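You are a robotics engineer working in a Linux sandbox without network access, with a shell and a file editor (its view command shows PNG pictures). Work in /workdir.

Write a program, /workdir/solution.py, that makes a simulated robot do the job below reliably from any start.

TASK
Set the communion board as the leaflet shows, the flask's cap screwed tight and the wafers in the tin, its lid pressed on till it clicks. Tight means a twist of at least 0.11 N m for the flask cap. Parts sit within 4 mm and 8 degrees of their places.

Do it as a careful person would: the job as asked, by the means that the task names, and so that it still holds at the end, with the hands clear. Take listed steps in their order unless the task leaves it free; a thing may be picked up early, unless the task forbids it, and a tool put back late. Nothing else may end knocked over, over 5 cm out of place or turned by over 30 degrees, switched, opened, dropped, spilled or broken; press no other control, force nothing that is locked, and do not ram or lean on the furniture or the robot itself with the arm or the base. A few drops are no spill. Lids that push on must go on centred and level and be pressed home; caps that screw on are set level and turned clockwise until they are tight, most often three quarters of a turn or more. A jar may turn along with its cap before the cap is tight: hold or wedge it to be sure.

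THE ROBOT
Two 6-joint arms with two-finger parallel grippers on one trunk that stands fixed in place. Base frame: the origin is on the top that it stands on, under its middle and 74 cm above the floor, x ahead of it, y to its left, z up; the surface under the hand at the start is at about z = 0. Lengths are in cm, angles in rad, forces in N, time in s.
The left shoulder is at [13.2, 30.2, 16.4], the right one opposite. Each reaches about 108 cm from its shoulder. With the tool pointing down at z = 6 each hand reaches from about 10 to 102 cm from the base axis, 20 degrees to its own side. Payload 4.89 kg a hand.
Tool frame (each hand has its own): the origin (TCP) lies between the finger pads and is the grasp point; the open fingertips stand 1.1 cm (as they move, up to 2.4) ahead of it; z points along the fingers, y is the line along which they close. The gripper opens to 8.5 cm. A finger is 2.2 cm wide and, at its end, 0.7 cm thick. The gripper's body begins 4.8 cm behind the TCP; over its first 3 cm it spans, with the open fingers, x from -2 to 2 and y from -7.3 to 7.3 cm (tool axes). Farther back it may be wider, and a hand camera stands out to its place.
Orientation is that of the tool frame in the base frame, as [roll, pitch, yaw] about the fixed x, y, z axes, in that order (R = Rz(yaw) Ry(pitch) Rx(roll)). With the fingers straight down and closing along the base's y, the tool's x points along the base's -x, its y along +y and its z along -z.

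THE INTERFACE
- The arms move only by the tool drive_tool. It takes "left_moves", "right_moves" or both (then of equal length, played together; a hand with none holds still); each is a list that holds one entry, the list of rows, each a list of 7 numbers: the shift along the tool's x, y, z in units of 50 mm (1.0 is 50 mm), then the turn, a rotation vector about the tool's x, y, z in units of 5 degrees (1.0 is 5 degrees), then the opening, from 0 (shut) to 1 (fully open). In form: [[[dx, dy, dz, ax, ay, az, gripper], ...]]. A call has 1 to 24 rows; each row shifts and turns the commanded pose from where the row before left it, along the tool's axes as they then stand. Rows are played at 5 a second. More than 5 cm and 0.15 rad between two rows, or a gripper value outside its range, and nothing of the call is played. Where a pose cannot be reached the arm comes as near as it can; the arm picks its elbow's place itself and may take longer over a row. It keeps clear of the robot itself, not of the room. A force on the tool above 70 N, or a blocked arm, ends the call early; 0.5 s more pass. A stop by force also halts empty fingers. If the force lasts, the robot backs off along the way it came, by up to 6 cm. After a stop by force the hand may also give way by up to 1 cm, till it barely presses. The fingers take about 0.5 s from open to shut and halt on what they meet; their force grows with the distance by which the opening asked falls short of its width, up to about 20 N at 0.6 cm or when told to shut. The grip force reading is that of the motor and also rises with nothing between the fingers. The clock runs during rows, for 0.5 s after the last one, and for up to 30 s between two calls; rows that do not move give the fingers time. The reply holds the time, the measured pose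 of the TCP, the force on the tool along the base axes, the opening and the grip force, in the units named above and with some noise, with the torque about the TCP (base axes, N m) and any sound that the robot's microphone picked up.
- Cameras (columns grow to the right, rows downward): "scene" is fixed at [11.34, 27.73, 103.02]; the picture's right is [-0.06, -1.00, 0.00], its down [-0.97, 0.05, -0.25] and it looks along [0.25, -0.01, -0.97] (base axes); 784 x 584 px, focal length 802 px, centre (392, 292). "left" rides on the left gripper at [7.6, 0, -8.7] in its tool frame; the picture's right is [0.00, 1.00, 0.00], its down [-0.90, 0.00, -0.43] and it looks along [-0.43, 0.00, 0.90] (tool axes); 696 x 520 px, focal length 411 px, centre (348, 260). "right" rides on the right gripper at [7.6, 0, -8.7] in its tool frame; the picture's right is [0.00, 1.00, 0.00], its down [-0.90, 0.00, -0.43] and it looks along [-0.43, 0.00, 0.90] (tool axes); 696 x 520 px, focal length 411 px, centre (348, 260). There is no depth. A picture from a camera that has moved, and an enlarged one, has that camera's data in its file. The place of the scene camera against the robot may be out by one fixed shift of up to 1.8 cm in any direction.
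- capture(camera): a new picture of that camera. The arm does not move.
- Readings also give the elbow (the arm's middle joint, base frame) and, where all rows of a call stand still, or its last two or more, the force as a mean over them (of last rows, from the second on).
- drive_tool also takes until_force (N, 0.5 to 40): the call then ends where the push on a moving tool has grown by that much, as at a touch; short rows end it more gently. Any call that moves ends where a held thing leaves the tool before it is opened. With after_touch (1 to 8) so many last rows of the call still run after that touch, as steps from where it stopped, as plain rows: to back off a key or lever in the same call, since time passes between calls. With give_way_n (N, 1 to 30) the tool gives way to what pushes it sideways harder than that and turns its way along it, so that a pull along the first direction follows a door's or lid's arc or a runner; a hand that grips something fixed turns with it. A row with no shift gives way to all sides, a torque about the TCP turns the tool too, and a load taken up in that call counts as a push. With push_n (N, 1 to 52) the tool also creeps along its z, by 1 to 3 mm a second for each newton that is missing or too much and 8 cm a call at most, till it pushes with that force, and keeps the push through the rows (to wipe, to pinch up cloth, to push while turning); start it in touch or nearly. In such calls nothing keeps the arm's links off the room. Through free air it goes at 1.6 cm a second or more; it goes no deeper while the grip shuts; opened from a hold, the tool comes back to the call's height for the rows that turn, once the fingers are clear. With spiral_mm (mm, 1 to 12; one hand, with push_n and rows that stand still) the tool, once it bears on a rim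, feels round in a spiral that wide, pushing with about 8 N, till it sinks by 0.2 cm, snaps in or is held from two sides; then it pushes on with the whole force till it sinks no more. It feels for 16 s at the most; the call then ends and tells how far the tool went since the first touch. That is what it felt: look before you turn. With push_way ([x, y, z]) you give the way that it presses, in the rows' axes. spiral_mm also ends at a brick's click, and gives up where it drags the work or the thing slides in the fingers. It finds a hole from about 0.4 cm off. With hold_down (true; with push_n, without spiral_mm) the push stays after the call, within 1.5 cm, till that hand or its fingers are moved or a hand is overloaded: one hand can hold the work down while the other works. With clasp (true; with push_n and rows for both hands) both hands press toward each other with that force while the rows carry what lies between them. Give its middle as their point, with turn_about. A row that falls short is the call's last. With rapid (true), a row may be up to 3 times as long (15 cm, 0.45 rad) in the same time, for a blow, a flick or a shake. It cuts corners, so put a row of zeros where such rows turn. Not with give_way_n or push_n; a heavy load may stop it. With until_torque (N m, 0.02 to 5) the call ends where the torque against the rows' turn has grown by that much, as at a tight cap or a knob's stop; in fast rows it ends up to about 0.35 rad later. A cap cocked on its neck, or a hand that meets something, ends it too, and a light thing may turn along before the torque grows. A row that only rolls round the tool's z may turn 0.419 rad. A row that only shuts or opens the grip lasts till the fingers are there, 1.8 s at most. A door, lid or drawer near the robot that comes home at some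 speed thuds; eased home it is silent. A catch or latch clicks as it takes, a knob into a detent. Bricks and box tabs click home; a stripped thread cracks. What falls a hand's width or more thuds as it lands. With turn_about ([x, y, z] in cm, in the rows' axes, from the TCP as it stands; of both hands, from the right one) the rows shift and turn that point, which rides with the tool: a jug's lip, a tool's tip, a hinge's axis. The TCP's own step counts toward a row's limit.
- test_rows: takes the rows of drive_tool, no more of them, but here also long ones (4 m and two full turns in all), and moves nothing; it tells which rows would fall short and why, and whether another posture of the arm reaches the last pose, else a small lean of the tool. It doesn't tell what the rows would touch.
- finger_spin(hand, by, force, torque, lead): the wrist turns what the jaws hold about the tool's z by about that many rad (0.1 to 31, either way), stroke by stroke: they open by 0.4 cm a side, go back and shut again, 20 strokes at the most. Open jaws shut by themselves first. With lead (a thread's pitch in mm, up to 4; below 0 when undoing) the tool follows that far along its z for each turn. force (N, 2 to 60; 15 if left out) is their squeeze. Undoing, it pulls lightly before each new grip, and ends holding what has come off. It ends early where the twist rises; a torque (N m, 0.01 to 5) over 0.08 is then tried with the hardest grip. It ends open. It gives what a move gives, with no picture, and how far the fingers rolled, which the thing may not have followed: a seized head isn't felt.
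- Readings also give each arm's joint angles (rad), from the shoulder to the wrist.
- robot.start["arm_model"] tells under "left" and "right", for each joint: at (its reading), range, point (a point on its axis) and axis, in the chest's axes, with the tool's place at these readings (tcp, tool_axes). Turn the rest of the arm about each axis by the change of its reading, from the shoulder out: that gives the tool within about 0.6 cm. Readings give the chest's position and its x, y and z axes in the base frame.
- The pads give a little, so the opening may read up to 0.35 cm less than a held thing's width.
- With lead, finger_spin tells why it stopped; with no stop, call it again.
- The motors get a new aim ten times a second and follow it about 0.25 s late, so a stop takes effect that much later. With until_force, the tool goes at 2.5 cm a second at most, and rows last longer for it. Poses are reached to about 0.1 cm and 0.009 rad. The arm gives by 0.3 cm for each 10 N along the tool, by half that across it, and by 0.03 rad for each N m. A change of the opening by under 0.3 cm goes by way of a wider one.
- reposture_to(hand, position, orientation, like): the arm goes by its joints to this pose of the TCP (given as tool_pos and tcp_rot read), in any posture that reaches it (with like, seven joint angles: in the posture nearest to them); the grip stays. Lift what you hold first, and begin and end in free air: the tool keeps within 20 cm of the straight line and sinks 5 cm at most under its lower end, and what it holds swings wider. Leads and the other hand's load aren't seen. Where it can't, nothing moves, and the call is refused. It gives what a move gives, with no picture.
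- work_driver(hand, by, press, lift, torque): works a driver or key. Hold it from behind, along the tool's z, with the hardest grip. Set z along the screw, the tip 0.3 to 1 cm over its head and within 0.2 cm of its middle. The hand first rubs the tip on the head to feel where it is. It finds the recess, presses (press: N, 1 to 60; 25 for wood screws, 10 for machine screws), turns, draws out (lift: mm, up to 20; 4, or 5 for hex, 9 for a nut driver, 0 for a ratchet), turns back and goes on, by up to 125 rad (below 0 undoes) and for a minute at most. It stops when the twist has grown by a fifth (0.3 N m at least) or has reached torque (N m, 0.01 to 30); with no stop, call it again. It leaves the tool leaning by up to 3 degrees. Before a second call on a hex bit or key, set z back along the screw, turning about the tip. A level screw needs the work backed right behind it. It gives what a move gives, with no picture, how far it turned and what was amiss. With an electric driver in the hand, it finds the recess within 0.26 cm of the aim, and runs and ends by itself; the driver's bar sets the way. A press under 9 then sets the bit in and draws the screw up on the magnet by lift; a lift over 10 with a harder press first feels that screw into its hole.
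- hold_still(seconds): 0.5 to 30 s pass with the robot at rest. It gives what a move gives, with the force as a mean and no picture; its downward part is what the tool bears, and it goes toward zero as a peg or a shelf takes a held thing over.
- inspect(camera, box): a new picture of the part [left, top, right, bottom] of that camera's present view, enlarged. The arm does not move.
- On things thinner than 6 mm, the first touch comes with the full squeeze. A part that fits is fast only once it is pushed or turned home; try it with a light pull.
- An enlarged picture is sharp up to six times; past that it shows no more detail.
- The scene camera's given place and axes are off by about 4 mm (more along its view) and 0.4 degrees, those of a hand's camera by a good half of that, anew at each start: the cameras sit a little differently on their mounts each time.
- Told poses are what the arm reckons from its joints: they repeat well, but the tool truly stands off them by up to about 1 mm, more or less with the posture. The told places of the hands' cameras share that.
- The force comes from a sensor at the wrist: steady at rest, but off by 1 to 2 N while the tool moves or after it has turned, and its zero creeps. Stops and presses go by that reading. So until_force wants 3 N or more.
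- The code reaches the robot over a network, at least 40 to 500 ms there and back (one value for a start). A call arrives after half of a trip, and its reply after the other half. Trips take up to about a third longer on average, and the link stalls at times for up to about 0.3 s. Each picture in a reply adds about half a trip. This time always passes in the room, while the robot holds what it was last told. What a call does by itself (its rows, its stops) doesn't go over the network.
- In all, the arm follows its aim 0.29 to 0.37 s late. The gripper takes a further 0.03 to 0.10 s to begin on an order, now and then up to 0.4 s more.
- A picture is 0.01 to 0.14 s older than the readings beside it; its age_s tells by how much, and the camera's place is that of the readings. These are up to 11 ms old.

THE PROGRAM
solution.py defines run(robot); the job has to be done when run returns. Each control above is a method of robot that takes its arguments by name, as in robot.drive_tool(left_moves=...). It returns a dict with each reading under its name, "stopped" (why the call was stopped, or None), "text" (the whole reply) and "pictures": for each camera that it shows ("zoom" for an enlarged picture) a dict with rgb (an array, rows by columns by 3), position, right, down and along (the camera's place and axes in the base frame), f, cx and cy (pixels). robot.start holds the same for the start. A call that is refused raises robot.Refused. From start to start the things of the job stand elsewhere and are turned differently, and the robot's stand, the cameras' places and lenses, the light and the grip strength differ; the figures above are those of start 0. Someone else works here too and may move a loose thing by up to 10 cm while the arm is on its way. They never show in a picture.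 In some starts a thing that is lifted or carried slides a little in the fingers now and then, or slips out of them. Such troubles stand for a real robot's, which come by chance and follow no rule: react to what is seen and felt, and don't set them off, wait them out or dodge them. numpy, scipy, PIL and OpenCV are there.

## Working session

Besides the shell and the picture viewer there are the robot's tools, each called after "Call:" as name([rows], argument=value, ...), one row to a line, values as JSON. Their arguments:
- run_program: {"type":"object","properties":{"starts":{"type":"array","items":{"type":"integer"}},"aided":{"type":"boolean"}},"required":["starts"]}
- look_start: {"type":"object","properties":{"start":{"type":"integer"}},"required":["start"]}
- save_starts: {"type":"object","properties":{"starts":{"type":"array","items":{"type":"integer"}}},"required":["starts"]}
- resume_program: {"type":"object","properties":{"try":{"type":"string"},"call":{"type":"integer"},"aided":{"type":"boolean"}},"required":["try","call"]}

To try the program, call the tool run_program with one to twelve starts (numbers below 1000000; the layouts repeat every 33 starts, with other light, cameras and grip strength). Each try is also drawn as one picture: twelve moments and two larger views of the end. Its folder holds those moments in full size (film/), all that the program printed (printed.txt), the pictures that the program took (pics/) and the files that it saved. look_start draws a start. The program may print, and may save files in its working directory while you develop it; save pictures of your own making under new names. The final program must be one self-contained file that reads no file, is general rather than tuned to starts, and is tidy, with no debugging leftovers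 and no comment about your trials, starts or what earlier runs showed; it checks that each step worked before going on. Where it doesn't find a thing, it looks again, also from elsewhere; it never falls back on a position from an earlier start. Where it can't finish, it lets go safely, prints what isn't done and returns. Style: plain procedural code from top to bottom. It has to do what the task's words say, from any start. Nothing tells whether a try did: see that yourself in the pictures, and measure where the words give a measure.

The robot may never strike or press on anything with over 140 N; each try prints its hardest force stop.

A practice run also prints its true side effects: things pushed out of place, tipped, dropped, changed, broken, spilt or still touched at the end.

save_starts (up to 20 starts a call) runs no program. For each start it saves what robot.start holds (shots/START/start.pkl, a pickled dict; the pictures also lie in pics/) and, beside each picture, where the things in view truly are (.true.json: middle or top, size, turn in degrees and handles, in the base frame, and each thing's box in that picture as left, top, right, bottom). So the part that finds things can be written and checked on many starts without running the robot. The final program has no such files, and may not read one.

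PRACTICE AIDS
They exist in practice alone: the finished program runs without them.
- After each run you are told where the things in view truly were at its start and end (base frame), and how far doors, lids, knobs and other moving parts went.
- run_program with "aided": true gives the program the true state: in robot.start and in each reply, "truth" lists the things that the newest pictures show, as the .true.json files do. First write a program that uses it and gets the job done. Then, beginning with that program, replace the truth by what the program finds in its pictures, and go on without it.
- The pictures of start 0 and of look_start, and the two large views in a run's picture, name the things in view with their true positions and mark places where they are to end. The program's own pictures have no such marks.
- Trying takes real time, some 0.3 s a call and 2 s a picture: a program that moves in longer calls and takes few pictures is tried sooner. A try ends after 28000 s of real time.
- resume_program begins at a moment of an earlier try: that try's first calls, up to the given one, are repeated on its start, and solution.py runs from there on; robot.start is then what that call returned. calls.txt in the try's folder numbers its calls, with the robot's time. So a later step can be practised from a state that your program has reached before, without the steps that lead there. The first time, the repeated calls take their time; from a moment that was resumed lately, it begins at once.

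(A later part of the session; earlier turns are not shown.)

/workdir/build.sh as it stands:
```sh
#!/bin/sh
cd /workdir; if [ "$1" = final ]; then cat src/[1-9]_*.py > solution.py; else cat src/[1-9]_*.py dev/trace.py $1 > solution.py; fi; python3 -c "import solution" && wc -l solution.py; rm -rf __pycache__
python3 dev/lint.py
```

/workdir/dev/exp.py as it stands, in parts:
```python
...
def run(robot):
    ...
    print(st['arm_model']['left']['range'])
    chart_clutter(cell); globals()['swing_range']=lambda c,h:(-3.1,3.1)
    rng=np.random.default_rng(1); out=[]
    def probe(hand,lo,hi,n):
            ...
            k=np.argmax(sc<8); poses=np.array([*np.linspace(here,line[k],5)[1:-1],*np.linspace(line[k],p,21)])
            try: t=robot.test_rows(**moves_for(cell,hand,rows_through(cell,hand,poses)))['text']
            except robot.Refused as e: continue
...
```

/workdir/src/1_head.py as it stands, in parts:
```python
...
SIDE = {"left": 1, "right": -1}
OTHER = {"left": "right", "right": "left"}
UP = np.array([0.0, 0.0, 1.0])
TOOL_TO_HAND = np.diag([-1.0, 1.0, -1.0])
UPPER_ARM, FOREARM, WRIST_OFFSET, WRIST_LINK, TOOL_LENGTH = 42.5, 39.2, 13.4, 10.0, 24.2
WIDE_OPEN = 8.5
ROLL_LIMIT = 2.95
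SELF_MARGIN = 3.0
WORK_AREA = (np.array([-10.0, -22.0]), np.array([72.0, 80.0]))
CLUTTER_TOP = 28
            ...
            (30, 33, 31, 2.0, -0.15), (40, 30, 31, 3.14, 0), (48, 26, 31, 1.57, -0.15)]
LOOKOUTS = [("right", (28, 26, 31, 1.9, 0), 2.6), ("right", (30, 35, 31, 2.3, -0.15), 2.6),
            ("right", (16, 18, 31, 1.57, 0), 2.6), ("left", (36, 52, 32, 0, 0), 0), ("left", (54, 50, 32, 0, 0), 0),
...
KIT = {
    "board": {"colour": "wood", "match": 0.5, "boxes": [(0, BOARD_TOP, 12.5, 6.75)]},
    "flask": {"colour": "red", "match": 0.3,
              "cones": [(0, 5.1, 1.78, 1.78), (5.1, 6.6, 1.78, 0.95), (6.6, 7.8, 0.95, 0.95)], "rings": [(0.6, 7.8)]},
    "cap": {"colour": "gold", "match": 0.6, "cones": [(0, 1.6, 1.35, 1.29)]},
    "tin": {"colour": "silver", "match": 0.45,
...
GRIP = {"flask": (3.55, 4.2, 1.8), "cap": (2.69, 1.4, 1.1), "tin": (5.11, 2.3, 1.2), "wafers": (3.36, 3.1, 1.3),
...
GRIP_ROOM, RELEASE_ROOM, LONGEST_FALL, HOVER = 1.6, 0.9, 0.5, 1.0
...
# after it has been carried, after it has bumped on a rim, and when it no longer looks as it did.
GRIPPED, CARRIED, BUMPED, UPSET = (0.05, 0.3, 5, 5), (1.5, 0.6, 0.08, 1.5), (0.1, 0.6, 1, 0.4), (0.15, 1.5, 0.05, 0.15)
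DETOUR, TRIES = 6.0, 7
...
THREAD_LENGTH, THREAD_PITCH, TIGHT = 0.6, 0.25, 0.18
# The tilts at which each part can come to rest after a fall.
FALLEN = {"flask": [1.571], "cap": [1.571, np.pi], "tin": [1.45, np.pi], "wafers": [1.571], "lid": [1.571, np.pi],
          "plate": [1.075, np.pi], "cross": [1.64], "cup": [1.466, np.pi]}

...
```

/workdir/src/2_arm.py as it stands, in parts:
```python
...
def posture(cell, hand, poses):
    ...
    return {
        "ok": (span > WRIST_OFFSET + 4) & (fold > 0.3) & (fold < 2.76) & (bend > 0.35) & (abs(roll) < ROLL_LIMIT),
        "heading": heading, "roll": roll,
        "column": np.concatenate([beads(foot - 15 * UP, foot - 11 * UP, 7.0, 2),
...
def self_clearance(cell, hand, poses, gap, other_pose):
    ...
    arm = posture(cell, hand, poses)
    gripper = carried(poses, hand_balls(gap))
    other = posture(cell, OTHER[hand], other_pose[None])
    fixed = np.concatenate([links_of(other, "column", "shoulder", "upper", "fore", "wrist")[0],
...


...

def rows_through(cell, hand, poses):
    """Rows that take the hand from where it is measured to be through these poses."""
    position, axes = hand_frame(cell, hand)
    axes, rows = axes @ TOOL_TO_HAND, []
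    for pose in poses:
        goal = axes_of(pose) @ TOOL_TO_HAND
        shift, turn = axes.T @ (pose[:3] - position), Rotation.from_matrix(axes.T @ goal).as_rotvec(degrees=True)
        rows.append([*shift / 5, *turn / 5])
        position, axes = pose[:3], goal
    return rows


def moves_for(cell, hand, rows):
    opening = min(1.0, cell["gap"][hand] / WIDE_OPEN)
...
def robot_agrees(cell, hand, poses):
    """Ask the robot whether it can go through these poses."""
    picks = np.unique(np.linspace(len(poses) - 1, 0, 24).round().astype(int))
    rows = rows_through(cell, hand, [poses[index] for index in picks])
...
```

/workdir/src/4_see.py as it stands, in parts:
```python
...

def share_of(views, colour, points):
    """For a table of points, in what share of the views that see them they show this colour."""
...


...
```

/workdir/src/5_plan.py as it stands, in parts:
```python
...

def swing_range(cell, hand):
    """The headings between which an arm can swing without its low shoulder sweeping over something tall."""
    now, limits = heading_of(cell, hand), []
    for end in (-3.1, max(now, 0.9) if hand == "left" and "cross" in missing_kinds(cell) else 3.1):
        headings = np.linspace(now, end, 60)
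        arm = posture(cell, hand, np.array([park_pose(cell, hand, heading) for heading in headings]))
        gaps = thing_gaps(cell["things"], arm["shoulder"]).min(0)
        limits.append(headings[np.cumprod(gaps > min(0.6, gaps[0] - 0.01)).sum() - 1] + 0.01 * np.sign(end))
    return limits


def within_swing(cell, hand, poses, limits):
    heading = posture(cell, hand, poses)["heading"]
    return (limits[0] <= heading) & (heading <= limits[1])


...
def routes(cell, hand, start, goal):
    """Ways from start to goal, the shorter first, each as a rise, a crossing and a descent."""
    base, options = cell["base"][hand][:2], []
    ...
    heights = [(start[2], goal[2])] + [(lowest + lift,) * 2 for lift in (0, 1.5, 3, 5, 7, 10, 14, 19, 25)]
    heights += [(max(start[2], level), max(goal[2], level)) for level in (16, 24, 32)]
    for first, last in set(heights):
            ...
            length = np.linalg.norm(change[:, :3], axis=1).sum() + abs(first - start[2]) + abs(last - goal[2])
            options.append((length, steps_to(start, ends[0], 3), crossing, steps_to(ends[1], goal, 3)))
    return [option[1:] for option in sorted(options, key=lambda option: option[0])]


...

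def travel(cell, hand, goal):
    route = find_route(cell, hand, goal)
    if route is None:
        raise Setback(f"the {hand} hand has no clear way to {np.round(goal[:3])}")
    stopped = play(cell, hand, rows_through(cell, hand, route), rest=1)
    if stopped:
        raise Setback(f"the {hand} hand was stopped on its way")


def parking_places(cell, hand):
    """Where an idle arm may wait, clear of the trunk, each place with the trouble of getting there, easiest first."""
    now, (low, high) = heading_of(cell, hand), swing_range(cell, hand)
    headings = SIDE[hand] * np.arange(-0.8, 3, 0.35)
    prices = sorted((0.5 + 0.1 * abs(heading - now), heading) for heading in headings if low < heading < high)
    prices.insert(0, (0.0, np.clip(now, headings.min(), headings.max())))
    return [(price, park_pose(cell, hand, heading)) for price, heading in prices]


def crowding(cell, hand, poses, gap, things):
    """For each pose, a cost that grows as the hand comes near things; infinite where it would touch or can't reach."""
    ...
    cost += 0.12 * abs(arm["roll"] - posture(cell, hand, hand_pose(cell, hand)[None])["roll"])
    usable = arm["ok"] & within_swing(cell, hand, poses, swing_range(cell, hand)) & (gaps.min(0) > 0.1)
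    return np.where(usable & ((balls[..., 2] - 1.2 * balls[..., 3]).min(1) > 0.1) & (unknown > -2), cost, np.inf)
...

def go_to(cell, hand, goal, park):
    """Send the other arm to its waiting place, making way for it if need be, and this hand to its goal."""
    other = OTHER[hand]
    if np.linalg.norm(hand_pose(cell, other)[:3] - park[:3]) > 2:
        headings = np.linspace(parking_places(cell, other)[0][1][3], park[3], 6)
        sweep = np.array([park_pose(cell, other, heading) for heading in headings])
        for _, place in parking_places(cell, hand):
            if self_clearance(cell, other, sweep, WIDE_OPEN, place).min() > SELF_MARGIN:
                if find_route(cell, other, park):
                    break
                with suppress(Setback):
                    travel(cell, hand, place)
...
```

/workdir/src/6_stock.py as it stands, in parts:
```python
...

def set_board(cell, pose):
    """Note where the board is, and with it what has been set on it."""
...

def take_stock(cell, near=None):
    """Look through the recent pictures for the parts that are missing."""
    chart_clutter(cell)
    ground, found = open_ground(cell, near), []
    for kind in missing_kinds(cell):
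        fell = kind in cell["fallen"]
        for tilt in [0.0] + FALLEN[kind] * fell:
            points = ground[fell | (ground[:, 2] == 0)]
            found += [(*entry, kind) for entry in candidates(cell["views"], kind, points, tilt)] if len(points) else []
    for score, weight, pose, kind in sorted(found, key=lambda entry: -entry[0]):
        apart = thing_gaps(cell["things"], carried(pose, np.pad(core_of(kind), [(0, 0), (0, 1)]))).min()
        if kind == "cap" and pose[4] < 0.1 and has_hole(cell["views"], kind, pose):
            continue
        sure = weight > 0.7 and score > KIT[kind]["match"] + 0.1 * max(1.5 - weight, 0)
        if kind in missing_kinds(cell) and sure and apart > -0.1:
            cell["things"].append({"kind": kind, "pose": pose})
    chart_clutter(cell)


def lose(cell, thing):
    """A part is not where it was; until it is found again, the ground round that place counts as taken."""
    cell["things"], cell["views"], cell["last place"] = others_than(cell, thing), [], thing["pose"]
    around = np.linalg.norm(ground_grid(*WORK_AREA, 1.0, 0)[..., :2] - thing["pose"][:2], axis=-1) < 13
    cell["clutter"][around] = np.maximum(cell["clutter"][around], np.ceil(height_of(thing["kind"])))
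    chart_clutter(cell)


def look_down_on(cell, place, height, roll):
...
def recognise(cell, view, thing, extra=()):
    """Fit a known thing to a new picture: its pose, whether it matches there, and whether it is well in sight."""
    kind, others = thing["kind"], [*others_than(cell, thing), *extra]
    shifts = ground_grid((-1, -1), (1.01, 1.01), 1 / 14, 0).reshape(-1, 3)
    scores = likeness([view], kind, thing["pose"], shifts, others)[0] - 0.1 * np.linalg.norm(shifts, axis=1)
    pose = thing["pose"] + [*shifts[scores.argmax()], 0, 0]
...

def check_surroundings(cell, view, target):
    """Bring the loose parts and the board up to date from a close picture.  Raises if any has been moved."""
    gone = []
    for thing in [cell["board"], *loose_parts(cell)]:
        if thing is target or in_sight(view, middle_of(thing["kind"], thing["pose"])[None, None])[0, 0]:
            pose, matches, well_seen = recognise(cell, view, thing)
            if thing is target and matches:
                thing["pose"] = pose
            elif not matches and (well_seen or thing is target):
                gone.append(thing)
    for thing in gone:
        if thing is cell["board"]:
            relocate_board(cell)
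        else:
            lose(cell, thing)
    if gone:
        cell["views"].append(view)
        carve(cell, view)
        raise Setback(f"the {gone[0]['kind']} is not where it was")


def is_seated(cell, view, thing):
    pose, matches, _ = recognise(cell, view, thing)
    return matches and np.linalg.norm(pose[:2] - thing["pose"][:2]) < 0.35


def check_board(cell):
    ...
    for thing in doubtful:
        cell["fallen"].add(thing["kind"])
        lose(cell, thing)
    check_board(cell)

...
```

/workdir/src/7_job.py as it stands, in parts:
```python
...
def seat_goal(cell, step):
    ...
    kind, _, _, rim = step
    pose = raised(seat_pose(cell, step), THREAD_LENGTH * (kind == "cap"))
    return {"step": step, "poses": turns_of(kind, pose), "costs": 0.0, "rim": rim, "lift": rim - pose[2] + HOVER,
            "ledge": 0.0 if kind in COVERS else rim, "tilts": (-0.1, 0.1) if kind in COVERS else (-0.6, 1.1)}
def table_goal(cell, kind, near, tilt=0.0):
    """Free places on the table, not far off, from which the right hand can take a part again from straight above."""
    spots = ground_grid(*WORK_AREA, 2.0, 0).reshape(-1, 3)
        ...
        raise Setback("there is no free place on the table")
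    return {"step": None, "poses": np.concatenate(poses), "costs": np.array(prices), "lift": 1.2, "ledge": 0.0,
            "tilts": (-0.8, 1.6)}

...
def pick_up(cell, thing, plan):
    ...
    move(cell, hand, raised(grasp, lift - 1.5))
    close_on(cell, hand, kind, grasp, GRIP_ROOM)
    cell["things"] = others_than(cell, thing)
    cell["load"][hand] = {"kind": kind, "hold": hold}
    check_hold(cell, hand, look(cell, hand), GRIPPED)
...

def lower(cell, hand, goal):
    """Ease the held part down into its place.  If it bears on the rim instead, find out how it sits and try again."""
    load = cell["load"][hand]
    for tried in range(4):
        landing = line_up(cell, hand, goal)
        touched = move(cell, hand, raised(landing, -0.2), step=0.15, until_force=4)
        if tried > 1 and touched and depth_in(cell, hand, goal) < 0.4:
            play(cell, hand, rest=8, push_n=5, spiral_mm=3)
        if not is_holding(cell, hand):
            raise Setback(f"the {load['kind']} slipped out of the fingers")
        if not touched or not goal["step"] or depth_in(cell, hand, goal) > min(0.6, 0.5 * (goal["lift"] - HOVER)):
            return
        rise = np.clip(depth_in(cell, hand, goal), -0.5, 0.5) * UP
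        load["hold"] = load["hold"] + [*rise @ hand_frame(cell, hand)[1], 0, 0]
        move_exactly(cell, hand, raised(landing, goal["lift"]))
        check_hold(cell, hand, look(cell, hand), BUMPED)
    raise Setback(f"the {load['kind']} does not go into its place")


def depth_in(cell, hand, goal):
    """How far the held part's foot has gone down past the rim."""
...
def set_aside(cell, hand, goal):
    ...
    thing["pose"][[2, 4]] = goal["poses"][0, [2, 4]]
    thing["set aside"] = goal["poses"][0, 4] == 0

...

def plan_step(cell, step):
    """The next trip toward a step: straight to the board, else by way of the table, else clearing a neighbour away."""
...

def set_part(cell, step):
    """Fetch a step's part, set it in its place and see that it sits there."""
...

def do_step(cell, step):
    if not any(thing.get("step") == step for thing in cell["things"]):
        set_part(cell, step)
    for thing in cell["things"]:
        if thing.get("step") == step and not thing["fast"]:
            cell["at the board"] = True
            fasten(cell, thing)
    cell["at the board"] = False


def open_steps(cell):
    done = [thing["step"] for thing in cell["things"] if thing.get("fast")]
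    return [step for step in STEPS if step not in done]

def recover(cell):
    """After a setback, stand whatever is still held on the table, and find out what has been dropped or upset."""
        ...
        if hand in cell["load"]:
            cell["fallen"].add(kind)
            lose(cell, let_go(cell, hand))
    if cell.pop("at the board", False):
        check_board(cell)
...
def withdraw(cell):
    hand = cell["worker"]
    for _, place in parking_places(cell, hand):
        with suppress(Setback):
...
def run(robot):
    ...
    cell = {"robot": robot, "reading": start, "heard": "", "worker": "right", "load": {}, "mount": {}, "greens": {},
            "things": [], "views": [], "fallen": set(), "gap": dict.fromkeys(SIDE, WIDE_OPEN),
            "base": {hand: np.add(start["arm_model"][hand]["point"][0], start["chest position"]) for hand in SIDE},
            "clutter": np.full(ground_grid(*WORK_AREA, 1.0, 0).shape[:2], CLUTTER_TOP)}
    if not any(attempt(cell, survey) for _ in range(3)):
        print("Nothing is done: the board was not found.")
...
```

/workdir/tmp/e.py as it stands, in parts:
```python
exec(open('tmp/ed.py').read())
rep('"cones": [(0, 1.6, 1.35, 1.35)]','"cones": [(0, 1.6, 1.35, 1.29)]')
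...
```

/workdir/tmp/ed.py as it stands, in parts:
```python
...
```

```bash
cd /workdir && cp -r src tmp/src_019 && cat > tmp/e1.py <<'E'
exec(open('tmp/ed.py').read())
# ---- head
rep('(1.5, 0.6, 0.08, 1.5), (0.1','(0.2, 0.6, 0.09, 1.5), (0.1')
rep('''ROLL_LIMIT = 2.95
''','''ROLL_LIMIT, HEADING_LIMIT = 2.95, 2.94
# The headings at which an idle arm may wait, each with what it costs in room for the other.
PARKS = {"left": [(2.88, 0.0), (2.3, 0.8), (0.2, 2.5)], "right": [(0.0, 0.0)]}
''')
i=open('src/1_head.py').read()
a=i.index('LOOKOUTS ='); b=i.index('\n\n',a)
rep(i[a:b],'''LOOKOUTS = [("right", (28, 26, 31, 1.9, 0), 2.88), ("right", (30, 35, 31, 2.3, -0.15), 2.88),
            ("right", (34, 42, 28, 2.6, -0.2), 2.88), ("right", (16, 18, 31, 1.57, 0), 2.88),
            ("right", (34, 30, 24, 2.0, -0.3), 0.2), ("right", (30, 38, 24, 2.3, -0.3), 0.2),
            ("left", (36, 52, 32, 0, 0), 0), ("left", (54, 50, 32, 0, 0), 0), ("left", (36, 46, 32, -2.2, 0), 0),
            ("left", (38, 34, 32, -2.6, 0), 0), ("left", (30, 58, 32, -1.6, 0), 0),
            ("right", (22, 14, 31, 3.14, 0), 2.88), ("right", (36, -8, 32, -1.57, 0), 2.88)]''')
rep('''# The tilts at which each part can come to rest after a fall.
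FALLEN = {"flask": [1.571], "cap": [1.571, np.pi], "tin": [1.45, np.pi], "wafers": [1.571], "lid": [1.571, np.pi],
          "plate": [1.075, np.pi], "cross": [1.64], "cup": [1.466, np.pi]}''','''# The tilt of each part when it has fallen over.
LYING = {"flask": 1.571, "cap": 1.571, "tin": 1.45, "wafers": 1.571, "lid": 1.571, "plate": 1.075, "cross": 1.64,
         "cup": 1.466}''')
rep('[0.0] + FALLEN[kind] * fell','(0.0, LYING[kind])[:1 + fell]')
# ---- arm
rep('''        "ok": (span > WRIST_OFFSET + 4) & (fold > 0.3) & (fold < 2.76) & (bend > 0.35) & (abs(roll) < ROLL_LIMIT),
''','''        "ok": ((span > WRIST_OFFSET + 4) & (fold > 0.3) & (fold < 2.76) & (bend > 0.35)
               & (abs(roll) < ROLL_LIMIT) & (abs(heading) < HEADING_LIMIT)),
''')
rep('''    gripper = carried(poses, hand_balls(gap))
    other''','''    gripper = carried(poses, hand_balls(gap) + [0, 0, 0, 0.4])
    other''')
fn('rows_through','''
def rows_through(cell, hand, poses):
    """Rows that take the hand from where it is measured to be through these poses."""
    position, axes = hand_frame(cell, hand)
    axes, rows = axes @ TOOL_TO_HAND, []
    for pose in poses:
        goal = axes_of(pose) @ TOOL_TO_HAND
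        shift, turn = axes.T @ (pose[:3] - position), Rotation.from_matrix(axes.T @ goal).as_rotvec(degrees=True)
        count = 1 if rows else int(np.linalg.norm(turn) / 8.5) + 1
        rows += [np.append(shift, turn) / 5 / count] * count
        position, axes = pose[:3], goal
    return rows
''')
rep('np.linspace(len(poses) - 1, 0, 24)','np.linspace(len(poses) - 1, 0, 22)')
# ---- plan
fn('swing_range','''
def swing_range(cell, hand):
    """The headings between which an arm can swing without the low end of its upper arm sweeping over something."""
    now, limits = heading_of(cell, hand), []
    unseen = hand == "left" and {"cross", "flask"} & set(missing_kinds(cell)) - cell["fallen"]
    for end in (-3.0, max(now, 0.9) if unseen else 3.0):
        headings = np.linspace(now, end, 60)
        arm = posture(cell, hand, np.array([park_pose(cell, hand, heading) for heading in headings]))
        gaps = thing_gaps(cell["things"], np.concatenate([arm["shoulder"], arm["upper"][:, :1] + [0, 0, 0, 3.8]], 1))
        clear = (gaps > np.minimum(0.5, gaps[:, :1] - 0.01)).all(0)
        limits.append(headings[np.cumprod(clear).sum() - 1])
    return limits
''')
rep('return (limits[0] <= heading) & (heading <= limits[1])','return (limits[0] - 0.02 < heading) & (heading < limits[1] + 0.02)')
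fn('travel','''
def travel(cell, hand, goal):
    """Take the hand to a pose; gently if it carries something.  A pose that it fails to get to is shunned from then on."""
    route = find_route(cell, hand, goal)
    if route and hand in cell["load"]:
        route = [pose for pair in zip([hand_pose(cell, hand), *route], route) for pose in steps_to(*pair, 2.0)]
    if route is None or play(cell, hand, rows_through(cell, hand, route), rest=1):
        if hand in cell["load"] and not is_holding(cell, hand):
            raise Setback(f"the {cell['load'][hand]['kind']} slipped out of the fingers")
        cell["shunned"][hand].append(goal)
        raise Setback(f"the {hand} hand {'was stopped on its' if route else 'has no clear'} way to {np.round(goal[:3])}")
''')
fn('parking_places','''
def parking_places(cell, hand):
    """Where an idle arm may wait, each place with its cost, cheapest first.  It stays put while the other carries."""
    if cell["load"]:
        return [(0.0, hand_pose(cell, hand))]
    now, limits = heading_of(cell, hand), swing_range(cell, hand)
    parks = [(price, np.clip(heading, *limits)) for heading, price in PARKS[hand]]
    parks = sorted((price + 0.5 * (abs(heading - now) > 0.1), heading) for price, heading in parks)
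    return [(price, park_pose(cell, hand, heading)) for price, heading in parks]
''')
rep('''    usable = arm["ok"] & within_swing''','''    for pose in cell["shunned"][hand]:
        alike = np.abs(axes_of(poses) - axes_of(pose)).max(axis=(1, 2)) < 0.4
        cost += 6 * alike * (np.linalg.norm(poses[:, :2] - pose[:2], axis=1) < 3)
    usable = arm["ok"] & within_swing''')
fn('go_to','''
def go_to(cell, hand, goal, park):
    """Send the other arm to its waiting place, making way for it if need be, and this hand to its goal."""
    other = OTHER[hand]
    if np.linalg.norm(hand_pose(cell, other)[:3] - park[:3]) > 2:
        if not find_route(cell, other, park):
            travel(cell, hand, parking_places(cell, hand)[0][1])
        travel(cell, other, park)
    cell["worker"] = hand
    travel(cell, hand, goal)
''')
rep('''"things": [], "views": [], "fallen": set(), "gap": dict.fromkeys(SIDE, WIDE_OPEN),
''','''"things": [], "views": [], "fallen": set(), "doubted": set(), "gap": dict.fromkeys(SIDE, WIDE_OPEN),
            "shunned": {hand: [] for hand in SIDE},
''')
# ---- stock
fn('check_surroundings','''
def check_surroundings(cell, view, target):
    """Measure a part from a close picture, and see that the things round it are still there.  Raises if not."""
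    pose, matches, _ = recognise(cell, view, target)
    gone = [] if matches else [target]
    for thing in [cell["board"], *loose_parts(cell)]:
        sight = view["position"] - middle_of(thing["kind"], thing["pose"])
        if thing is not target and thing["kind"] not in cell["doubted"] and np.hypot(*sight[:2]) < 1.2 * sight[2]:
            _, matches, well_seen = recognise(cell, view, thing)
            if well_seen and not matches:
                gone.append(thing)
                cell["doubted"].add(thing["kind"])
    for thing in gone:
        relocate_board(cell) if thing is cell["board"] else lose(cell, thing)
    if gone:
        cell["views"].append(view)
        carve(cell, view)
        raise Setback(f"the {gone[0]['kind']} is not where it was")
    target["pose"] = pose
''')
fn('is_seated','''
def is_seated(cell, view, thing):
    pose, matches, _ = recognise(cell, view, thing)
    return matches and np.linalg.norm(pose[:2] - thing["pose"][:2]) < (0.6 if thing["kind"] == "wafers" else 0.4)
''')
E
python3 tmp/e1.py; grep -h "  see" runs/019_start*/log.txt | grep -v board | awk '$0 !~ /NO/' | python3 -c "
import sys,re,collections,numpy as np
print(sum(1 for l in sys.stdin))"; grep -B4 -A22 "does not sit" runs/019_start8/log.txt | cut -c1-150 | head -30
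```

```text
326
[184 338]   see board [-0.01  0.08 -0.01  0.  ] 0.76/0.4 
[187 341]   landing [29.86 22.91  6.53  0.54 -0.26]
[188 341]     l {'until_force': 4} [29.81, 22.91, 6.38] F [-1.5, 0.0, 0.3] Tz -0.01 g 3.39   
[191 350]   see wafers [-0.37 -0.1   0.   -0.  ] 0.76/0.8 
[191 350] !! SETBACK the wafers does not sit in its place
[194 354]   see board [ 0.02 -0.08  0.01 -0.  ] 0.86/1.5 
[194 354]   see cap [ 0.01  0.04  0.   -0.  ] 0.85/0.8 
[194 354]   see wafers [-0.3 -0.   0.   0. ] 0.81/0.6 
[194 354] == do_step ('lid', (8.8, 3.0), 3.3, 3.8)
[194 354] plan 0.1s lid[31.51 43.83 -0.   -0.02 -0.  ] right cost 3.2 pick [31.51 43.83  2.34  1.02  0.  ] park -0.44 
[201 367]   see lid [ 0.02  0.08  0.   -0.  ] 0.84/2.2 
[201 367]   see cup [ 0.05  0.05 -0.   -0.  ] 0.24/1.3 NO
[203 368]     r {'until_force': 6} [31.45, 43.95, 2.36] F [-0.3, -0.1, 0.1] Tz -0.01 g 6.89   
[208 375]   hold G lid [ 0.05  0.05 -0.    0.    0.  ] 0.83 gap 5.25
[212 380]   hold C lid [ 0.  0. -0.  0.  0.] 0.82 gap 5.25
[212 380]   see board [0.05 0.14 0.01 0.01] 0.77/0.5 
[213 382]   landing [30.29 23.14  5.69  0.54  0.  ]
[214 382]     r {'until_force': 4} [30.29, 23.15, 5.69] F [0.5, 0.8, 0.6] Tz 0.0 g 5.25 touch  
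[217 388]   see lid [ 0.02 -0.01 -0.    0.  ] 0.85/1.6 
[222 392]     r {'until_force': 4} [30.3, 23.19, 7.54] F [-0.6, -0.6, 0.7] Tz 0.0 g 2.52 touch  
[223 395]     r {'push_n': 25} [30.31, 23.3, 7.34] F [-3.0, -3.1, 24.5] Tz -0.01 g 2.62  snap 
[224 397]     r {} [30.3, 23.24, 7.6] F [-0.6, 0.4, -0.1] Tz 0.0 g 2.52 the held thing left the tool  
[225 400] == do_step ('plate', (1.6, 3.0), 0.8, 2.4)
[225 400] plan 0.3s plate[40.63 56.99  0.    0.01 -0.  ] left cost 4.0 pick [40.63 56.99  3.72  1.32  0.  ] park 0.80 
[232 413]   see plate [ 0.07 -0.   -0.    0.  ] 0.71/2.2 
[234 414]     l {'until_force': 6} [40.66, 57.03, 3.7] F [0.5, -0.2, -0.2] Tz -0.01 g 7.46   
[239 422]   hold G plate [-0.15  0.05 -0.    0.    0.  ] 0.73 gap 5.71
```

```bash
cd /workdir && cat > tmp/e2.py <<'E'
exec(open('tmp/ed.py').read())
fn('swing_range','''
def swing_range(cell, hand):
    """The headings between which an arm can swing without the low end of its upper arm sweeping over something.

    A tall part that has not been seen yet may stand behind the left arm, or anywhere before any part has been.
    """
    now, ends, limits = heading_of(cell, hand), (-3.0, 3.0), []
    if hand == "left" and {"cross", "flask"} - cell["seen"]:
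        ends = (-3.0 if cell["seen"] else now, max(now, cell["first heading"]))
    for end in ends:
        headings = np.linspace(now, end, 60)
        arm = posture(cell, hand, np.array([park_pose(cell, hand, heading) for heading in headings]))
        gaps = thing_gaps(cell["things"], np.concatenate([arm["shoulder"], arm["upper"][:, :1] + [0, 0, 0, 3.8]], 1))
        clear = (gaps > np.minimum(0.5, gaps[:, :1] - 0.01)).all(0)
        limits.append(headings[np.cumprod(clear).sum() - 1])
    return limits
''')
rep('''            options.append((length, steps''','''            length += 30 * (min(first, last) < CRUISE and hand not in cell["load"])
            options.append((length, steps''')
rep('''"""Ways from start to goal, the shorter first, each as a rise, a crossing and a descent."""''','''"""Ways from start to goal as a rise, a crossing and a descent: the shorter first, and high for an empty hand."""''')
rep('for level in (16, 24, 32)]','for level in (CRUISE, 24, 32)]')
rep('SELF_MARGIN = 3.0\n','SELF_MARGIN, CRUISE = 3.0, 16\n')
fn('take_stock','''
def take_stock(cell, near=None):
    """Look through the recent pictures for the parts that are missing.  One that fell may lie, or be in its place."""
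    chart_clutter(cell)
    ground, found = open_ground(cell, near), []
    for kind in missing_kinds(cell):
        fell = kind in cell["fallen"]
        points = ground[fell | (ground[:, 2] == 0)]
        for tilt in (0.0, LYING[kind])[:1 + fell] if len(points) else ():
            found += [(score, weight, {"kind": kind, "pose": pose})
                      for score, weight, pose in candidates(cell["views"], kind, points, tilt)]
        for step in {step[1]: step for step in open_steps(cell)[::-1]}.values():
            if fell and step[0] == kind and not part_of(cell, step):
                thing = seated_part(cell, step, cell["worker"])
                scores, weights = likeness(cell["views"], kind, thing["pose"], nearby(0.25), cell["things"])
                found.append((scores.max(), weights.max() + 0.5, thing))
    for score, weight, thing in sorted(found, key=lambda entry: -entry[0]):
        kind, pose = thing["kind"], thing["pose"]
        apart = thing_gaps(cell["things"], carried(pose, np.pad(core_of(kind), [(0, 0), (0, 1)]))).min()
        if kind == "cap" and pose[4] < 0.1 and has_hole(cell["views"], kind, pose):
            continue
        sure = weight > 0.7 and score > KIT[kind]["match"] + 0.1 * max(1.5 - weight, 0)
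        if kind in missing_kinds(cell) and sure and (apart > -0.1 or "step" in thing):
            cell["things"].append(thing)
            cell["seen"].add(kind)
    chart_clutter(cell)
''')
rep('''def set_board(cell, pose):''','''def seated_part(cell, step, hand):
    """A step's part as it sits when it has just been set in its place.  A cover has yet to be made fast."""
    pose = raised(seat_pose(cell, step), THREAD_LENGTH * (step[0] == "cap"))
    return {"kind": step[0], "pose": pose, "step": step, "set by": hand, "fast": step[0] not in COVERS}


def part_of(cell, step):
    return next((thing for thing in cell["things"] if thing.get("step") == step), None)


def open_steps(cell):
    done = [thing["step"] for thing in cell["things"] if thing.get("fast")]
    return [step for step in STEPS if step not in done]


def set_board(cell, pose):''')
t=open('src/7_job.py').read(); a=t.index('def open_steps'); b=t.index('def recover'); open('src/7_job.py','w').write(t[:a]+t[b:])
rep('''def share_of(''','''def nearby(reach):
    """Level shifts on a fine grid."""
    return ground_grid((-reach, -reach), (reach + 0.01, reach + 0.01), 1 / 14, 0).reshape(-1, 3)


def share_of(''')
rep('''    kind, others = thing["kind"], [*others_than(cell, thing), *extra]
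    shifts = ground_grid((-1, -1), (1.01, 1.01), 1 / 14, 0).reshape(-1, 3)
''','''    kind, others, shifts = thing["kind"], [*others_than(cell, thing), *extra], nearby(1.0)
''')
rep('''    pose = raised(seat_pose(cell, step), THREAD_LENGTH * (kind == "cap"))
    return {"step"''','''    pose = seated_part(cell, step, None)["pose"]
    return {"step"''')
rep('''    return {"step": None, "poses": np.concatenate(poses), "costs": np.array(prices), "lift": 1.2, "ledge": 0.0,
            "tilts": (-0.8, 1.6)}''','''    poses = np.concatenate(poses)
    beyond = carried(poses, np.array([[0, 0, height_of(kind) + 7, 4]])) + [0, 0, 4, 0]
    room = np.minimum(thing_gaps(cell["things"], beyond).min(0), clutter_gap(cell, beyond))
    return {"step": None, "poses": poses, "costs": prices + 0.8 * (5 - room), "lift": 1.2, "ledge": 0.0,
            "tilts": (-0.8, 1.6)}''')
rep('"""Free places on the table, not far off, from which the right hand can take a part again from straight above."""','"""Free places on the table, not far off, where the right hand has room to take a part again by its top end."""')
rep('''    close_on(cell, hand, kind, grasp, GRIP_ROOM)
    cell["things"] = others_than(cell, thing)
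''','''    cell["handled"] = True
    try:
        close_on(cell, hand, kind, grasp, GRIP_ROOM)
    except Setback:
        cell["shunned"][hand].append(grasp)
        lose(cell, thing, upset=True)
        raise
    cell["things"] = others_than(cell, thing)
''')
rep('def lose(cell, thing):','def lose(cell, thing, upset=False):')
rep('''    around = np.linalg.norm(ground_grid''','''    if upset:
        cell["fallen"].add(thing["kind"])
    around = np.linalg.norm(ground_grid''')
rep('''        cell["fallen"].add(thing["kind"])
        lose(cell, thing)
    check_board(cell)''','''        lose(cell, thing, upset=True)
    check_board(cell)''')
fn('lower','''
def lower(cell, hand, goal):
    """Ease the held part down into its place.  If it bears on the rim instead, see how it sits and feel it in."""
    load = cell["load"][hand]
    enough = 0.25 if load["kind"] in COVERS else 1.0
    for tried in range(4):
        landing = line_up(cell, hand, goal)
        touched = move(cell, hand, raised(landing, -0.2), step=0.15, until_force=4)
        if tried and touched and depth_in(cell, hand, goal) < enough and is_holding(cell, hand):
            play(cell, hand, rest=8, push_n=5, spiral_mm=3)
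        if not is_holding(cell, hand):
            raise Setback(f"the {load['kind']} slipped out of the fingers")
        if not touched or not goal["step"] or depth_in(cell, hand, goal) > enough:
            return
        rise = np.clip(depth_in(cell, hand, goal), -1, 1) * UP
        load["hold"] = load["hold"] + [*rise @ hand_frame(cell, hand)[1], 0, 0]
        move_exactly(cell, hand, raised(landing, goal["lift"] + 0.5))
        check_hold(cell, hand, look(cell, hand), BUMPED)
    raise Setback(f"the {load['kind']} did not go into place")
''')
rep('thing["set aside"] = goal["poses"][0, 4] == 0','thing["set aside at"] = goal["poses"][0, 4]')
fn('plan_step','''
def plan_aside(cell, thing, tilt=0.0, limit=np.inf):
    """A trip to a free place on the table, unless the part has just been set down like that."""
    if thing.get("set aside at") == tilt:
        return None
    return plan_trip(cell, thing, table_goal(cell, thing["kind"], thing["pose"], tilt), limit)


def plan_step(cell, step):
    """The next trip toward a step: straight to the board, else by way of the table, else to make room."""
    kind, best, limit = step[0], None, np.inf
    parts = loose_parts(cell, kind)
    for thing in parts:
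        if plan := plan_trip(cell, thing, seat_goal(cell, step), limit):
            best, limit = (thing, plan), plan["cost"]
    for thing in parts:
        if limit > DETOUR + 1 and (plan := plan_aside(cell, thing, limit=limit - DETOUR)):
            best, limit = (thing, plan), plan["cost"] + DETOUR
    if best:
        return best
    for thing in parts:
        if abs(thing["pose"][4]) > 0.5 and (plan := plan_aside(cell, thing, LYING[kind])):
            return thing, plan
    places = np.array([parts[0]["pose"][:2], seat_pose(cell, step)[:2], cell["base"]["left"][:2]])
    neighbours = [(np.linalg.norm(places - thing["pose"][:2], axis=1).min() - 1.5 * height_of(thing["kind"]), thing)
                  for thing in loose_parts(cell)]
    for apart, thing in sorted(neighbours, key=lambda entry: entry[0]):
        if apart < 9 and (plan := plan_aside(cell, thing)):
            return thing, plan
    raise Setback(f"no hand can get at the {kind}")
''')
fn('set_part','''
def make_trip(cell, step):
    """Carry one part: the step's own to its place, where it is then seen to sit, or any out of the way."""
    chart_clutter(cell)
    thing, plan = plan_step(cell, step)
    hand = plan["hand"]
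    if hand not in cell["mount"]:
        calibrate(cell, hand)
        return
    pick_up(cell, thing, plan)
    if not plan["goal"]["step"]:
        set_aside(cell, hand, plan["goal"])
        return
    cell["heard"] = ""
    lower(cell, hand, seat_goal(cell, step))
    thing = let_go(cell, hand)
    thing.update(seated_part(cell, step, hand))
    if not is_seated(cell, look(cell, hand), thing):
        raise Setback(f"the {step[0]} did not show in place")
''')
fn('do_step','''
def do_step(cell, step):
    if "last place" in cell:
        with suppress(Setback):
            search(cell, missing_kinds(cell))
    while not part_of(cell, step):
        make_trip(cell, step) if loose_parts(cell, step[0]) else search(cell, [step[0]])
    if not part_of(cell, step)["fast"]:
        cell["handled"] = True
        fasten(cell, part_of(cell, step))
    cell["handled"] = False
''')
rep('''            cell["fallen"].add(kind)
            lose(cell, let_go(cell, hand))
    if cell.pop("at the board", False):''','''            lose(cell, let_go(cell, hand), upset=True)
    if cell.pop("handled", False):''')
rep('"fallen": set(), "doubted": set(), "gap": dict.fromkeys(SIDE, WIDE_OPEN),\n            "shunned": {hand: [] for hand in SIDE},','"seen": set(), "fallen": set(), "doubted": set(),\n            "gap": dict.fromkeys(SIDE, WIDE_OPEN), "shunned": {hand: [] for hand in SIDE},')
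rep('''    if not any(attempt(cell, survey)''','''    cell["first heading"] = heading_of(cell, "left")
    if not any(attempt(cell, survey)''')
E
python3 tmp/e2.py && ./build.sh
```

```text
1680 solution.py
unused: set() lines 1622 long [407, 799, 827, 835, 965, 977, 1183, 1320, 1326]
```

```bash
cd /workdir && cat > tmp/e3.py <<'E'
exec(open('tmp/ed.py').read())
fn('recover','''
def recover(cell):
    """After a setback, stand whatever is still held on the table, and find out what has been dropped or upset."""
    for hand, load in list(cell["load"].items()):
        for _ in range(3):
            if hand in cell["load"] and is_holding(cell, hand):
                with suppress(Setback):
                    set_aside(cell, hand, table_goal(cell, load["kind"], hand_pose(cell, hand)))
        if hand in cell["load"]:
            if is_holding(cell, hand):
                move(cell, hand, hand_pose(cell, hand) * [1, 1, 0, 1, 1], step=0.3, until_force=4)
            lose(cell, let_go(cell, hand), upset=True)
    if cell.pop("handled", False):
        check_board(cell)
''')
E
python3 tmp/e3.py && ./build.sh; cat > tmp/mock.py <<'E'
# planner-only mock: perfect arm, no vision
exec(open('tmp/ds.py').read())
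import copy
class Ref(Exception): pass
class Mock:
    Refused=Ref
    def __init__(s,cell): s.c=cell; s.r=dict(cell['reading']); s.minself=9; s.low=9
    def test_rows(s,**k): return {'text':''}
    def drive_tool(s,**k):
        h='left' if 'left_moves' in k else 'right'; r=dict(s.r); p=np.array(r[h+'_tool_pos'],float); R=Rotation.from_euler('xyz',r[h+'_tcp_rot']).as_matrix()
        for row in k[h+'_moves'][0]:
            if np.linalg.norm(row[:3])>1.001 or (np.linalg.norm(row[3:6])>1.72 and np.abs(row[:5]).max()>0): raise Ref('long row')
            p=p+R@np.array(row[:3])*5; R=R@Rotation.from_rotvec(np.array(row[3:6])*5,degrees=True).as_matrix(); r['time_s']+=.2
        A=R@TOOL_TO_HAND; pose=np.array([*p,np.arctan2(-A[0,1],A[1,1]),np.arctan2(-A[2,0],A[2,2])]); a=posture(s.c,h,pose[None])
        r[h+'_tool_pos']=p; r[h+'_tcp_rot']=Rotation.from_matrix(R).as_euler('xyz'); r[h+'_joint angles']=[-SIDE[h]*a['heading'][0],0,0,0,0,0,SIDE[h]*a['roll'][0]]
        r[h+'_finger_gap']=max(row[6]*8.5,s.width if row[6]==0 else 0); r['stopped']=None; r['text']=''; r['time_s']+=.7; s.r=r; return r
_close=close_on
def close_on(cell,hand,kind,*a): cell['robot'].width=GRIP[kind][0]; _close(cell,hand,kind,*a)
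def look(cell,hand): return None
def check_surroundings(*a): pass
def check_hold(*a): pass
def recognise(cell,view,thing,extra=()): return thing['pose'],True,True
def calibrate(cell,hand):
    for roll,z in ((2.1,16),(0,14),(-2.1,16)): look_with(cell,hand,cell['board']['pose'],z,roll)
    cell['mount'][hand]=np.zeros(6)
def screw_tight(cell,hand,cap): LOG.append('roll%.1f'%sum(roll_room(cell,hand)))
def press_home(*a): pass
def search(cell,kinds): cell.pop('last place',None); raise Setback('search')
_ps=plan_step
def plan_step(cell,step):
    t,p=_ps(cell,step); LOG.append('%s:%s%.0f%s%s'%(t['kind'][:3],p['hand'][0],p['cost'],'' if p['goal']['step'] else 'A','' if p['hand']=='left' or p['park'][3]>2.8 else '@%.1f'%p['park'][3])); return t,p
def print(*a): LOG.append('!'+' '.join(map(str,a)))
import builtins; say=builtins.print
def state(d):
    P=pickle.load(open(d+'/data.pkl','rb')); c=next((p for p in P if p['by']=='pick_up'),P[-1])['cell']
    c['reading']=P[0]['cell']['reading']; c.update(views=[],seen={t['kind'] for t in c['things']},doubted=set(),shunned={h:[] for h in SIDE},worker='right'); c['first heading']=heading_of(c,'left'); c['clutter']=c['clutter'].astype(int)
    return c
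def sim(c,steps=STEPS):
    global LOG; LOG=[]; c['robot']=Mock(c); chart_clutter(c); tries={s[1]:4 for s in STEPS}
    while st:=[s for s in open_steps(c) if tries[s[1]] and s in steps]:
        if not attempt(c,do_step,st[0]): tries[st[0][1]]-=1
    return [s[0] for s in open_steps(c) if s in steps]
def latest(): 
    D={}
    for d in sorted(glob.glob('runs/*_start*')):
        if int(d[5:8])>=16 and glob.glob(d+'/log.txt') and 'plan ' in open(d+'/log.txt').read(): D[int(d.split('start')[1])%33]=d
    return dict(sorted(D.items()))
if __name__=='__main__':
    for s,d in latest().items():
        if sys.argv[1:] and str(s) not in sys.argv[1:]: continue
        c=state(d); t=time.time(); u=sim(c); attempt(c,check_board); withdraw(c); say(s,u,'%.0fs'%(time.time()-t),*LOG)
E
python3 tmp/mock.py
```

```text
1682 solution.py
unused: set() lines 1624 long [407, 799, 827, 835, 965, 977, 1183, 1320, 1326]
0 [] 5s fla:r1 cap:r1 roll5.5 tin:r3 waf:r3 lid:r2 pla:l5 pla:l2 cro:l0 cup:l1 cup:l2 cup:l2 cup:l2
1 [] 12s fla:r4 cap:r6A !Setback: the right hand has no clear way to [35. 52.  6.]. cap:r6A cap:r1 roll5.5 tin:r3 waf:r6A waf:r3 lid:r6A lid:r2 pla:r2 cro:r1 cup:r1 cup:r1 cup:r2 cup:r3
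2 [] 16s fla:r1@0.3 cap:l5A cap:l2A cap:l1 roll5.5 tin:l2 waf:r9@0.3 !Setback: the right hand has no clear way to [33.  9. 10.]. waf:r3@0.3 lid:r6A@0.3 !Setback: the right hand has no clear way to [15.  6.  4.]. lid:r2@0.3 pla:r3@0.3 cro:l5 cup:l2 cup:l1 cup:l2 cup:l2
3 [] 7s fla:r6 cap:l4 cap:l1 roll5.5 tin:l3 waf:l3 lid:l4A lid:r4 pla:l5 cro:l1 cup:l1 cup:l1 cup:l1 cup:r3
4 ['flask', 'cap', 'tin', 'wafers', 'lid', 'plate', 'cross', 'cup', 'cup', 'cup', 'cup'] 0s !Setback: search. !Setback: search. !Setback: search. !Setback: search. !Setback: search. !Setback: search. !Setback: search. !Setback: search. !Setback: search. !Setback: search. !Setback: search. !Setback: search. !Setback: search. !Setback: search. !Setback: search. !Setback: search. !Setback: search. !Setback: search. !Setback: search. !Setback: search. !Setback: search. !Setback: search. !Setback: search. !Setback: search. !Setback: search. !Setback: search. !Setback: search. !Setback: search. !Setback: search. !Setback: search. !Setback: search. !Setback: search.
5 [] 7s fla:r1 cap:r1 roll5.5 tin:r4 waf:r3 !Setback: the right hand has no clear way to [35. 43.  8.]. waf:r3 lid:r4 pla:r4 !Setback: the right hand has no clear way to [32. 13.  7.]. pla:r2 cro:r0 cup:r1 cup:r1 cup:r2 cup:r3
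6 [] 5s fla:r1 cap:r1 roll5.5 tin:r2 waf:r4 !Setback: the right hand has no clear way to [35. 48.  8.]. waf:r4 lid:r2 pla:r5 cro:r1 cup:r1 cup:r1 cup:r2 cup:r3
7 [] 10s fla:r4 cap:r1 roll5.5 tin:r6 waf:r2 lid:r4A lid:r2 pla:l7 pla:l4 cro:l1 cup:r3 cup:r2 cup:r2 cup:r2
8 ['wafers', 'lid'] 17s fla:r1 cap:r1 roll5.5 tin:r3 waf:r9A@0.6 !Setback: the right hand has no clear way to [18. 54.  8.]. waf:l10A !Setback: the left hand cannot get to [22. 20. 16.]. waf:l10A !Setback: the left hand cannot get to [22. 20. 16.]. waf:l10A !Setback: the left hand cannot get to [22. 20. 16.]. pla:r6 cro:r0 cup:r2 cup:r2 cup:r2 cup:r4
9 [] 7s fla:r2 cap:l8 cap:l5 roll5.5 tin:l4 waf:l2 lid:r4 pla:r2 cro:r1 cup:r2 cup:r1 cup:r2 cup:r3
10 [] 10s fla:r3@0.8 cap:r1@0.8 roll3.9 tin:r4@0.8 waf:r7@0.2 lid:r5@0.8 pla:r2@0.8 cro:r6@0.2 cup:r2 cup:r2 cup:r4 !Setback: the right hand has no clear way to [21.  8.  8.]. cup:r2 cup:r5
```

```bash
cd /workdir && cat > tmp/t1.py <<'E'
import sys; A=sys.argv[1:]; __name__='x'
exec(open('tmp/why.py').read()); exec(open('tmp/mock.py').read().split('\n',2)[2])
_tr=travel
def travel(c,h,g):
    global print
    if find_route(c,h,g) is None:
        p=print; print=say; say(h); why(c,h,g); print=p
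    _tr(c,h,g)
for s in A:
    c=state(latest()[int(s)]); sim(c); say(s,*LOG)
E
python3 tmp/t1.py 1 5 8 10 2
```

```text
right
start [32.785 23.641 13.127  3.666  0.524] goal [34.882 51.873  6.417 -1.054  0.524] other [-22.412  63.479  64.      2.88    0.   ] lim [-3.  3.] gap 4.45 self [9.018 8.221] load []
ok sw kn_al kn k0 k1 un_al un self at
[[ 1.   1.  -0.1 -0.1  2.7  2.8  4.4  4.4  5.3 28.9 18.5 11.2]
 [ 0.   1.   5.   2.7  2.7  2.8  4.6  4.4 -9.  33.5 32.9 16. ]
 [ 0.   1.   5.   2.7  2.7  2.8  4.6  4.4 -9.  33.5 32.9 16.1]
 [ 0.   1.   5.   2.7  2.7  2.8  4.6  4.4 -9.  34.  32.7 16. ]]
1 fla:r4 cap:r6A !Setback: the right hand has no clear way to [35. 52.  6.]. cap:r6A cap:r1 roll5.5 tin:r3 waf:r6A waf:r3 lid:r6A lid:r2 pla:r2 cro:r1 cup:r1 cup:r1 cup:r2 cup:r3
right
start [31.899  5.854  8.575 -1.276 -0.262] goal [34.807 42.845  7.826 -1.585  0.   ] other [-22.402  63.479  64.      2.88    0.   ] lim [-3.  3.] gap 6.010000000000001 self [9.435 7.481] load []
ok sw kn_al kn k0 k1 un_al un self at
[[ 1.   1.  -1.  -1.   2.9  3.   5.9  5.9  7.5 34.8 42.8  7.8]
 [ 1.   1.  -0.1 -0.1  2.9  3.   5.9  5.9  7.5 34.8 42.8  7.8]
 [ 1.   1.   0.1  0.1  2.9  3.   5.9  5.9  7.5 34.8 42.8  7.8]
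 [ 1.   1.  -0.2 -0.2  2.9  3.   5.9  5.9  7.5 34.8 42.8  7.8]]
right
start [42.497 52.234  4.637 -1.556  0.524] goal [31.907 12.994  7.419  1.08   0.524] other [-22.402  63.479  64.      2.88    0.   ] lim [-3.  3.] gap 5.8 self [ 7.904 10.425] load ['right']
ok sw kn_al kn k0 k1 un_al un self at
[[ 1.   1.  -1.  -1.   2.5  2.5  5.6  4.5 10.4 31.9 13.   7.4]
 [ 1.   1.  -1.5 -1.5  2.5  2.5  4.5  4.5 10.4 31.9 13.   7.4]
 [ 1.   1.  -1.3 -1.3  2.5  2.5  5.6  4.5 10.4 31.9 13.   7.4]
 [ 1.   1.  -1.1 -1.1  2.5  2.5  4.5  4.5 10.4 41.7 49.4  4.8]]
5 fla:r1 cap:r1 roll5.5 tin:r4 waf:r3 !Setback: the right hand has no clear way to [35. 43.  8.]. waf:r3 lid:r4 pla:r4 !Setback: the right hand has no clear way to [32. 13.  7.]. pla:r2 cro:r0 cup:r1 cup:r1 cup:r2 cup:r3
right
start [30.268 23.19   8.376  0.543 -0.   ] goal [17.836 53.726  7.923 -0.528  0.785] other [40.892 49.138 64.     0.588 -0.   ] lim [-3.  3.] gap 6.010000000000001 self [4.492 5.225] load []
ok sw kn_al kn k0 k1 un_al un self at
[[ 1.   1.   4.1  2.8  2.8  3.   3.9  3.8  0.6 28.6 30.3  9.9]
 [ 1.   1.   2.6  2.6  2.8  3.   3.8  3.8 -0.  28.6 30.3  8.4]
 [ 1.   1.   2.3  2.3  2.8  3.   3.8  3.8 -0.  28.6 30.3  8.3]
 [ 1.   1.   4.1  2.8  2.8  3.   3.9  3.8 -0.4 27.4 30.2  9.9]]
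8 fla:r1 cap:r1 roll5.5 tin:r3 waf:r9A@0.6 !Setback: the right hand has no clear way to [18. 54.  8.]. waf:l10A !Setback: the left hand cannot get to [22. 20. 16.]. waf:l10A !Setback: the left hand cannot get to [22. 20. 16.]. waf:l10A !Setback: the left hand cannot get to [22. 20. 16.]. pla:r6 cro:r0 cup:r2 cup:r2 cup:r2 cup:r4
right
start [42.506 46.024  5.567  1.557 -0.262] goal [21.224  8.424  7.967 -1.318 -0.262] other [-22.402  63.499  64.      2.88   -0.   ] lim [-3.  3.] gap 3.17 self [9.637 9.716] load ['right']
ok sw kn_al kn k0 k1 un_al un self at
[[ 1.   1.  -1.1 -1.1  3.1  2.7  4.4  4.4  9.1 26.6 19.7  7.3]
 [ 1.   1.  -1.1 -1.1  3.1  2.7  5.4  4.4  9.1 26.6 19.7  8. ]
 [ 1.   1.  -1.1 -1.1  3.1  2.7  6.   4.4  9.1 26.6 19.7  9.5]
 [ 1.   1.  -0.9 -0.9  3.1  2.7  6.2  4.4  9.1 26.6 19.7 11. ]]
10 fla:r3@0.8 cap:r1@0.8 roll3.9 tin:r4@0.8 waf:r7@0.2 lid:r5@0.8 pla:r2@0.8 cro:r6@0.2 cup:r2 cup:r2 cup:r4 !Setback: the right hand has no clear way to [21.  8.  8.]. cup:r2 cup:r5
right
start [22.934 51.595  5.816  1.847 -0.262] goal [32.733  8.518 10.116 -1.343 -0.262] other [41.562 39.837 64.     0.325 -0.   ] lim [-3.  3.] gap 3.36 self [3.148 9.528] load ['right']
ok sw kn_al kn k0 k1 un_al un self at
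[[ 1.   1.  -1.2 -1.2  3.3  3.9  2.3  2.3  3.4 28.8 46.7  6.8]
 [ 1.   1.  -1.  -1.   3.3  3.9  2.3  2.3  3.3 22.9 51.6 10.1]
 [ 1.   1.  -0.4 -0.4  3.3  3.9  2.4  2.3  3.3 22.9 51.6 11.6]
 [ 1.   1.   1.1  1.1  3.3  3.9  3.1  2.3  3.2 22.9 51.6 13.1]]
right
start [22.934 51.595  5.816  1.847 -0.262] goal [16.325 13.675  6.016  2.356 -0.262] other [41.562 39.837 64.     0.325 -0.   ] lim [-3.  3.] gap 3.36 self [3.148 6.546] load ['right']
ok sw kn_al kn k0 k1 un_al un self at
[[ 1.   1.  -0.8 -0.8  3.3  3.5  2.3  2.3 -1.8 19.7 32.5  6. ]
 [ 1.   1.  -0.8 -0.8  3.3  3.5  2.3  2.3 -1.9 19.7 32.5  6. ]
 [ 1.   1.   0.   0.   3.3  3.5  3.1  2.3 -2.3 19.1 29.3 13. ]
 [ 1.   1.   0.7  0.7  3.3  3.5  3.1  2.3 -2.4 18.8 27.4 13. ]]
right
start [20.574 44.21   3.619 -0.227  0.524] goal [14.544  6.225  3.819  0.393  0.524] other [41.562 39.837 64.     0.325 -0.   ] lim [-3.  3.] gap 5.23 self [4.459 7.052] load ['right']
ok sw kn_al kn k0 k1 un_al un self at
[[ 1.   1.   1.1  1.1  1.4  1.6  6.2  6.  -1.1 17.3 23.4 13.8]
 [ 1.   1.  -0.5 -0.5  1.4  1.6  6.2  6.  -1.1 18.3 28.8 10.8]
 [ 1.   1.   1.1  1.1  1.4  1.6  6.2  6.  -1.2 17.3 23.4 13.8]
 [ 1.   1.  -0.3 -0.3  1.4  1.6  6.2  6.  -1.2 17.9 26.8 10.8]]
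right
start [20.574 44.21   3.619 -0.227  0.524] goal [14.544 13.775  3.819 -0.393  0.524] other [41.562 39.837 64.     0.325 -0.   ] lim [-3.  3.] gap 5.23 self [4.459 4.048] load ['right']
ok sw kn_al kn k0 k1 un_al un self at
[[ 1.   1.   1.1  1.1  1.4  1.6  6.2  4.5 -1.6 17.4 26.9 13.8]
 [ 1.   1.   3.3  1.4  1.4  1.6  6.2  4.5 -1.7 18.  30.3 16. ]
 [ 1.   1.   1.1  1.1  1.4  1.6  6.2  4.5 -1.8 17.3 27.1 13.8]
 [ 1.   1.  -0.2 -0.2  1.4  1.6  4.9  4.5 -1.8 17.4 26.9 10.8]]
2 fla:r1@0.3 cap:l5A cap:l2A cap:l1 roll5.5 tin:l2 waf:r9@0.3 !Setback: the right hand has no clear way to [33.  9. 10.]. waf:r3@0.3 lid:r6A@0.3 !Setback: the right hand has no clear way to [15.  6.  4.]. lid:r2@0.3 pla:r3@0.3 cro:l5 cup:l2 cup:l1 cup:l2 cup:l2
```

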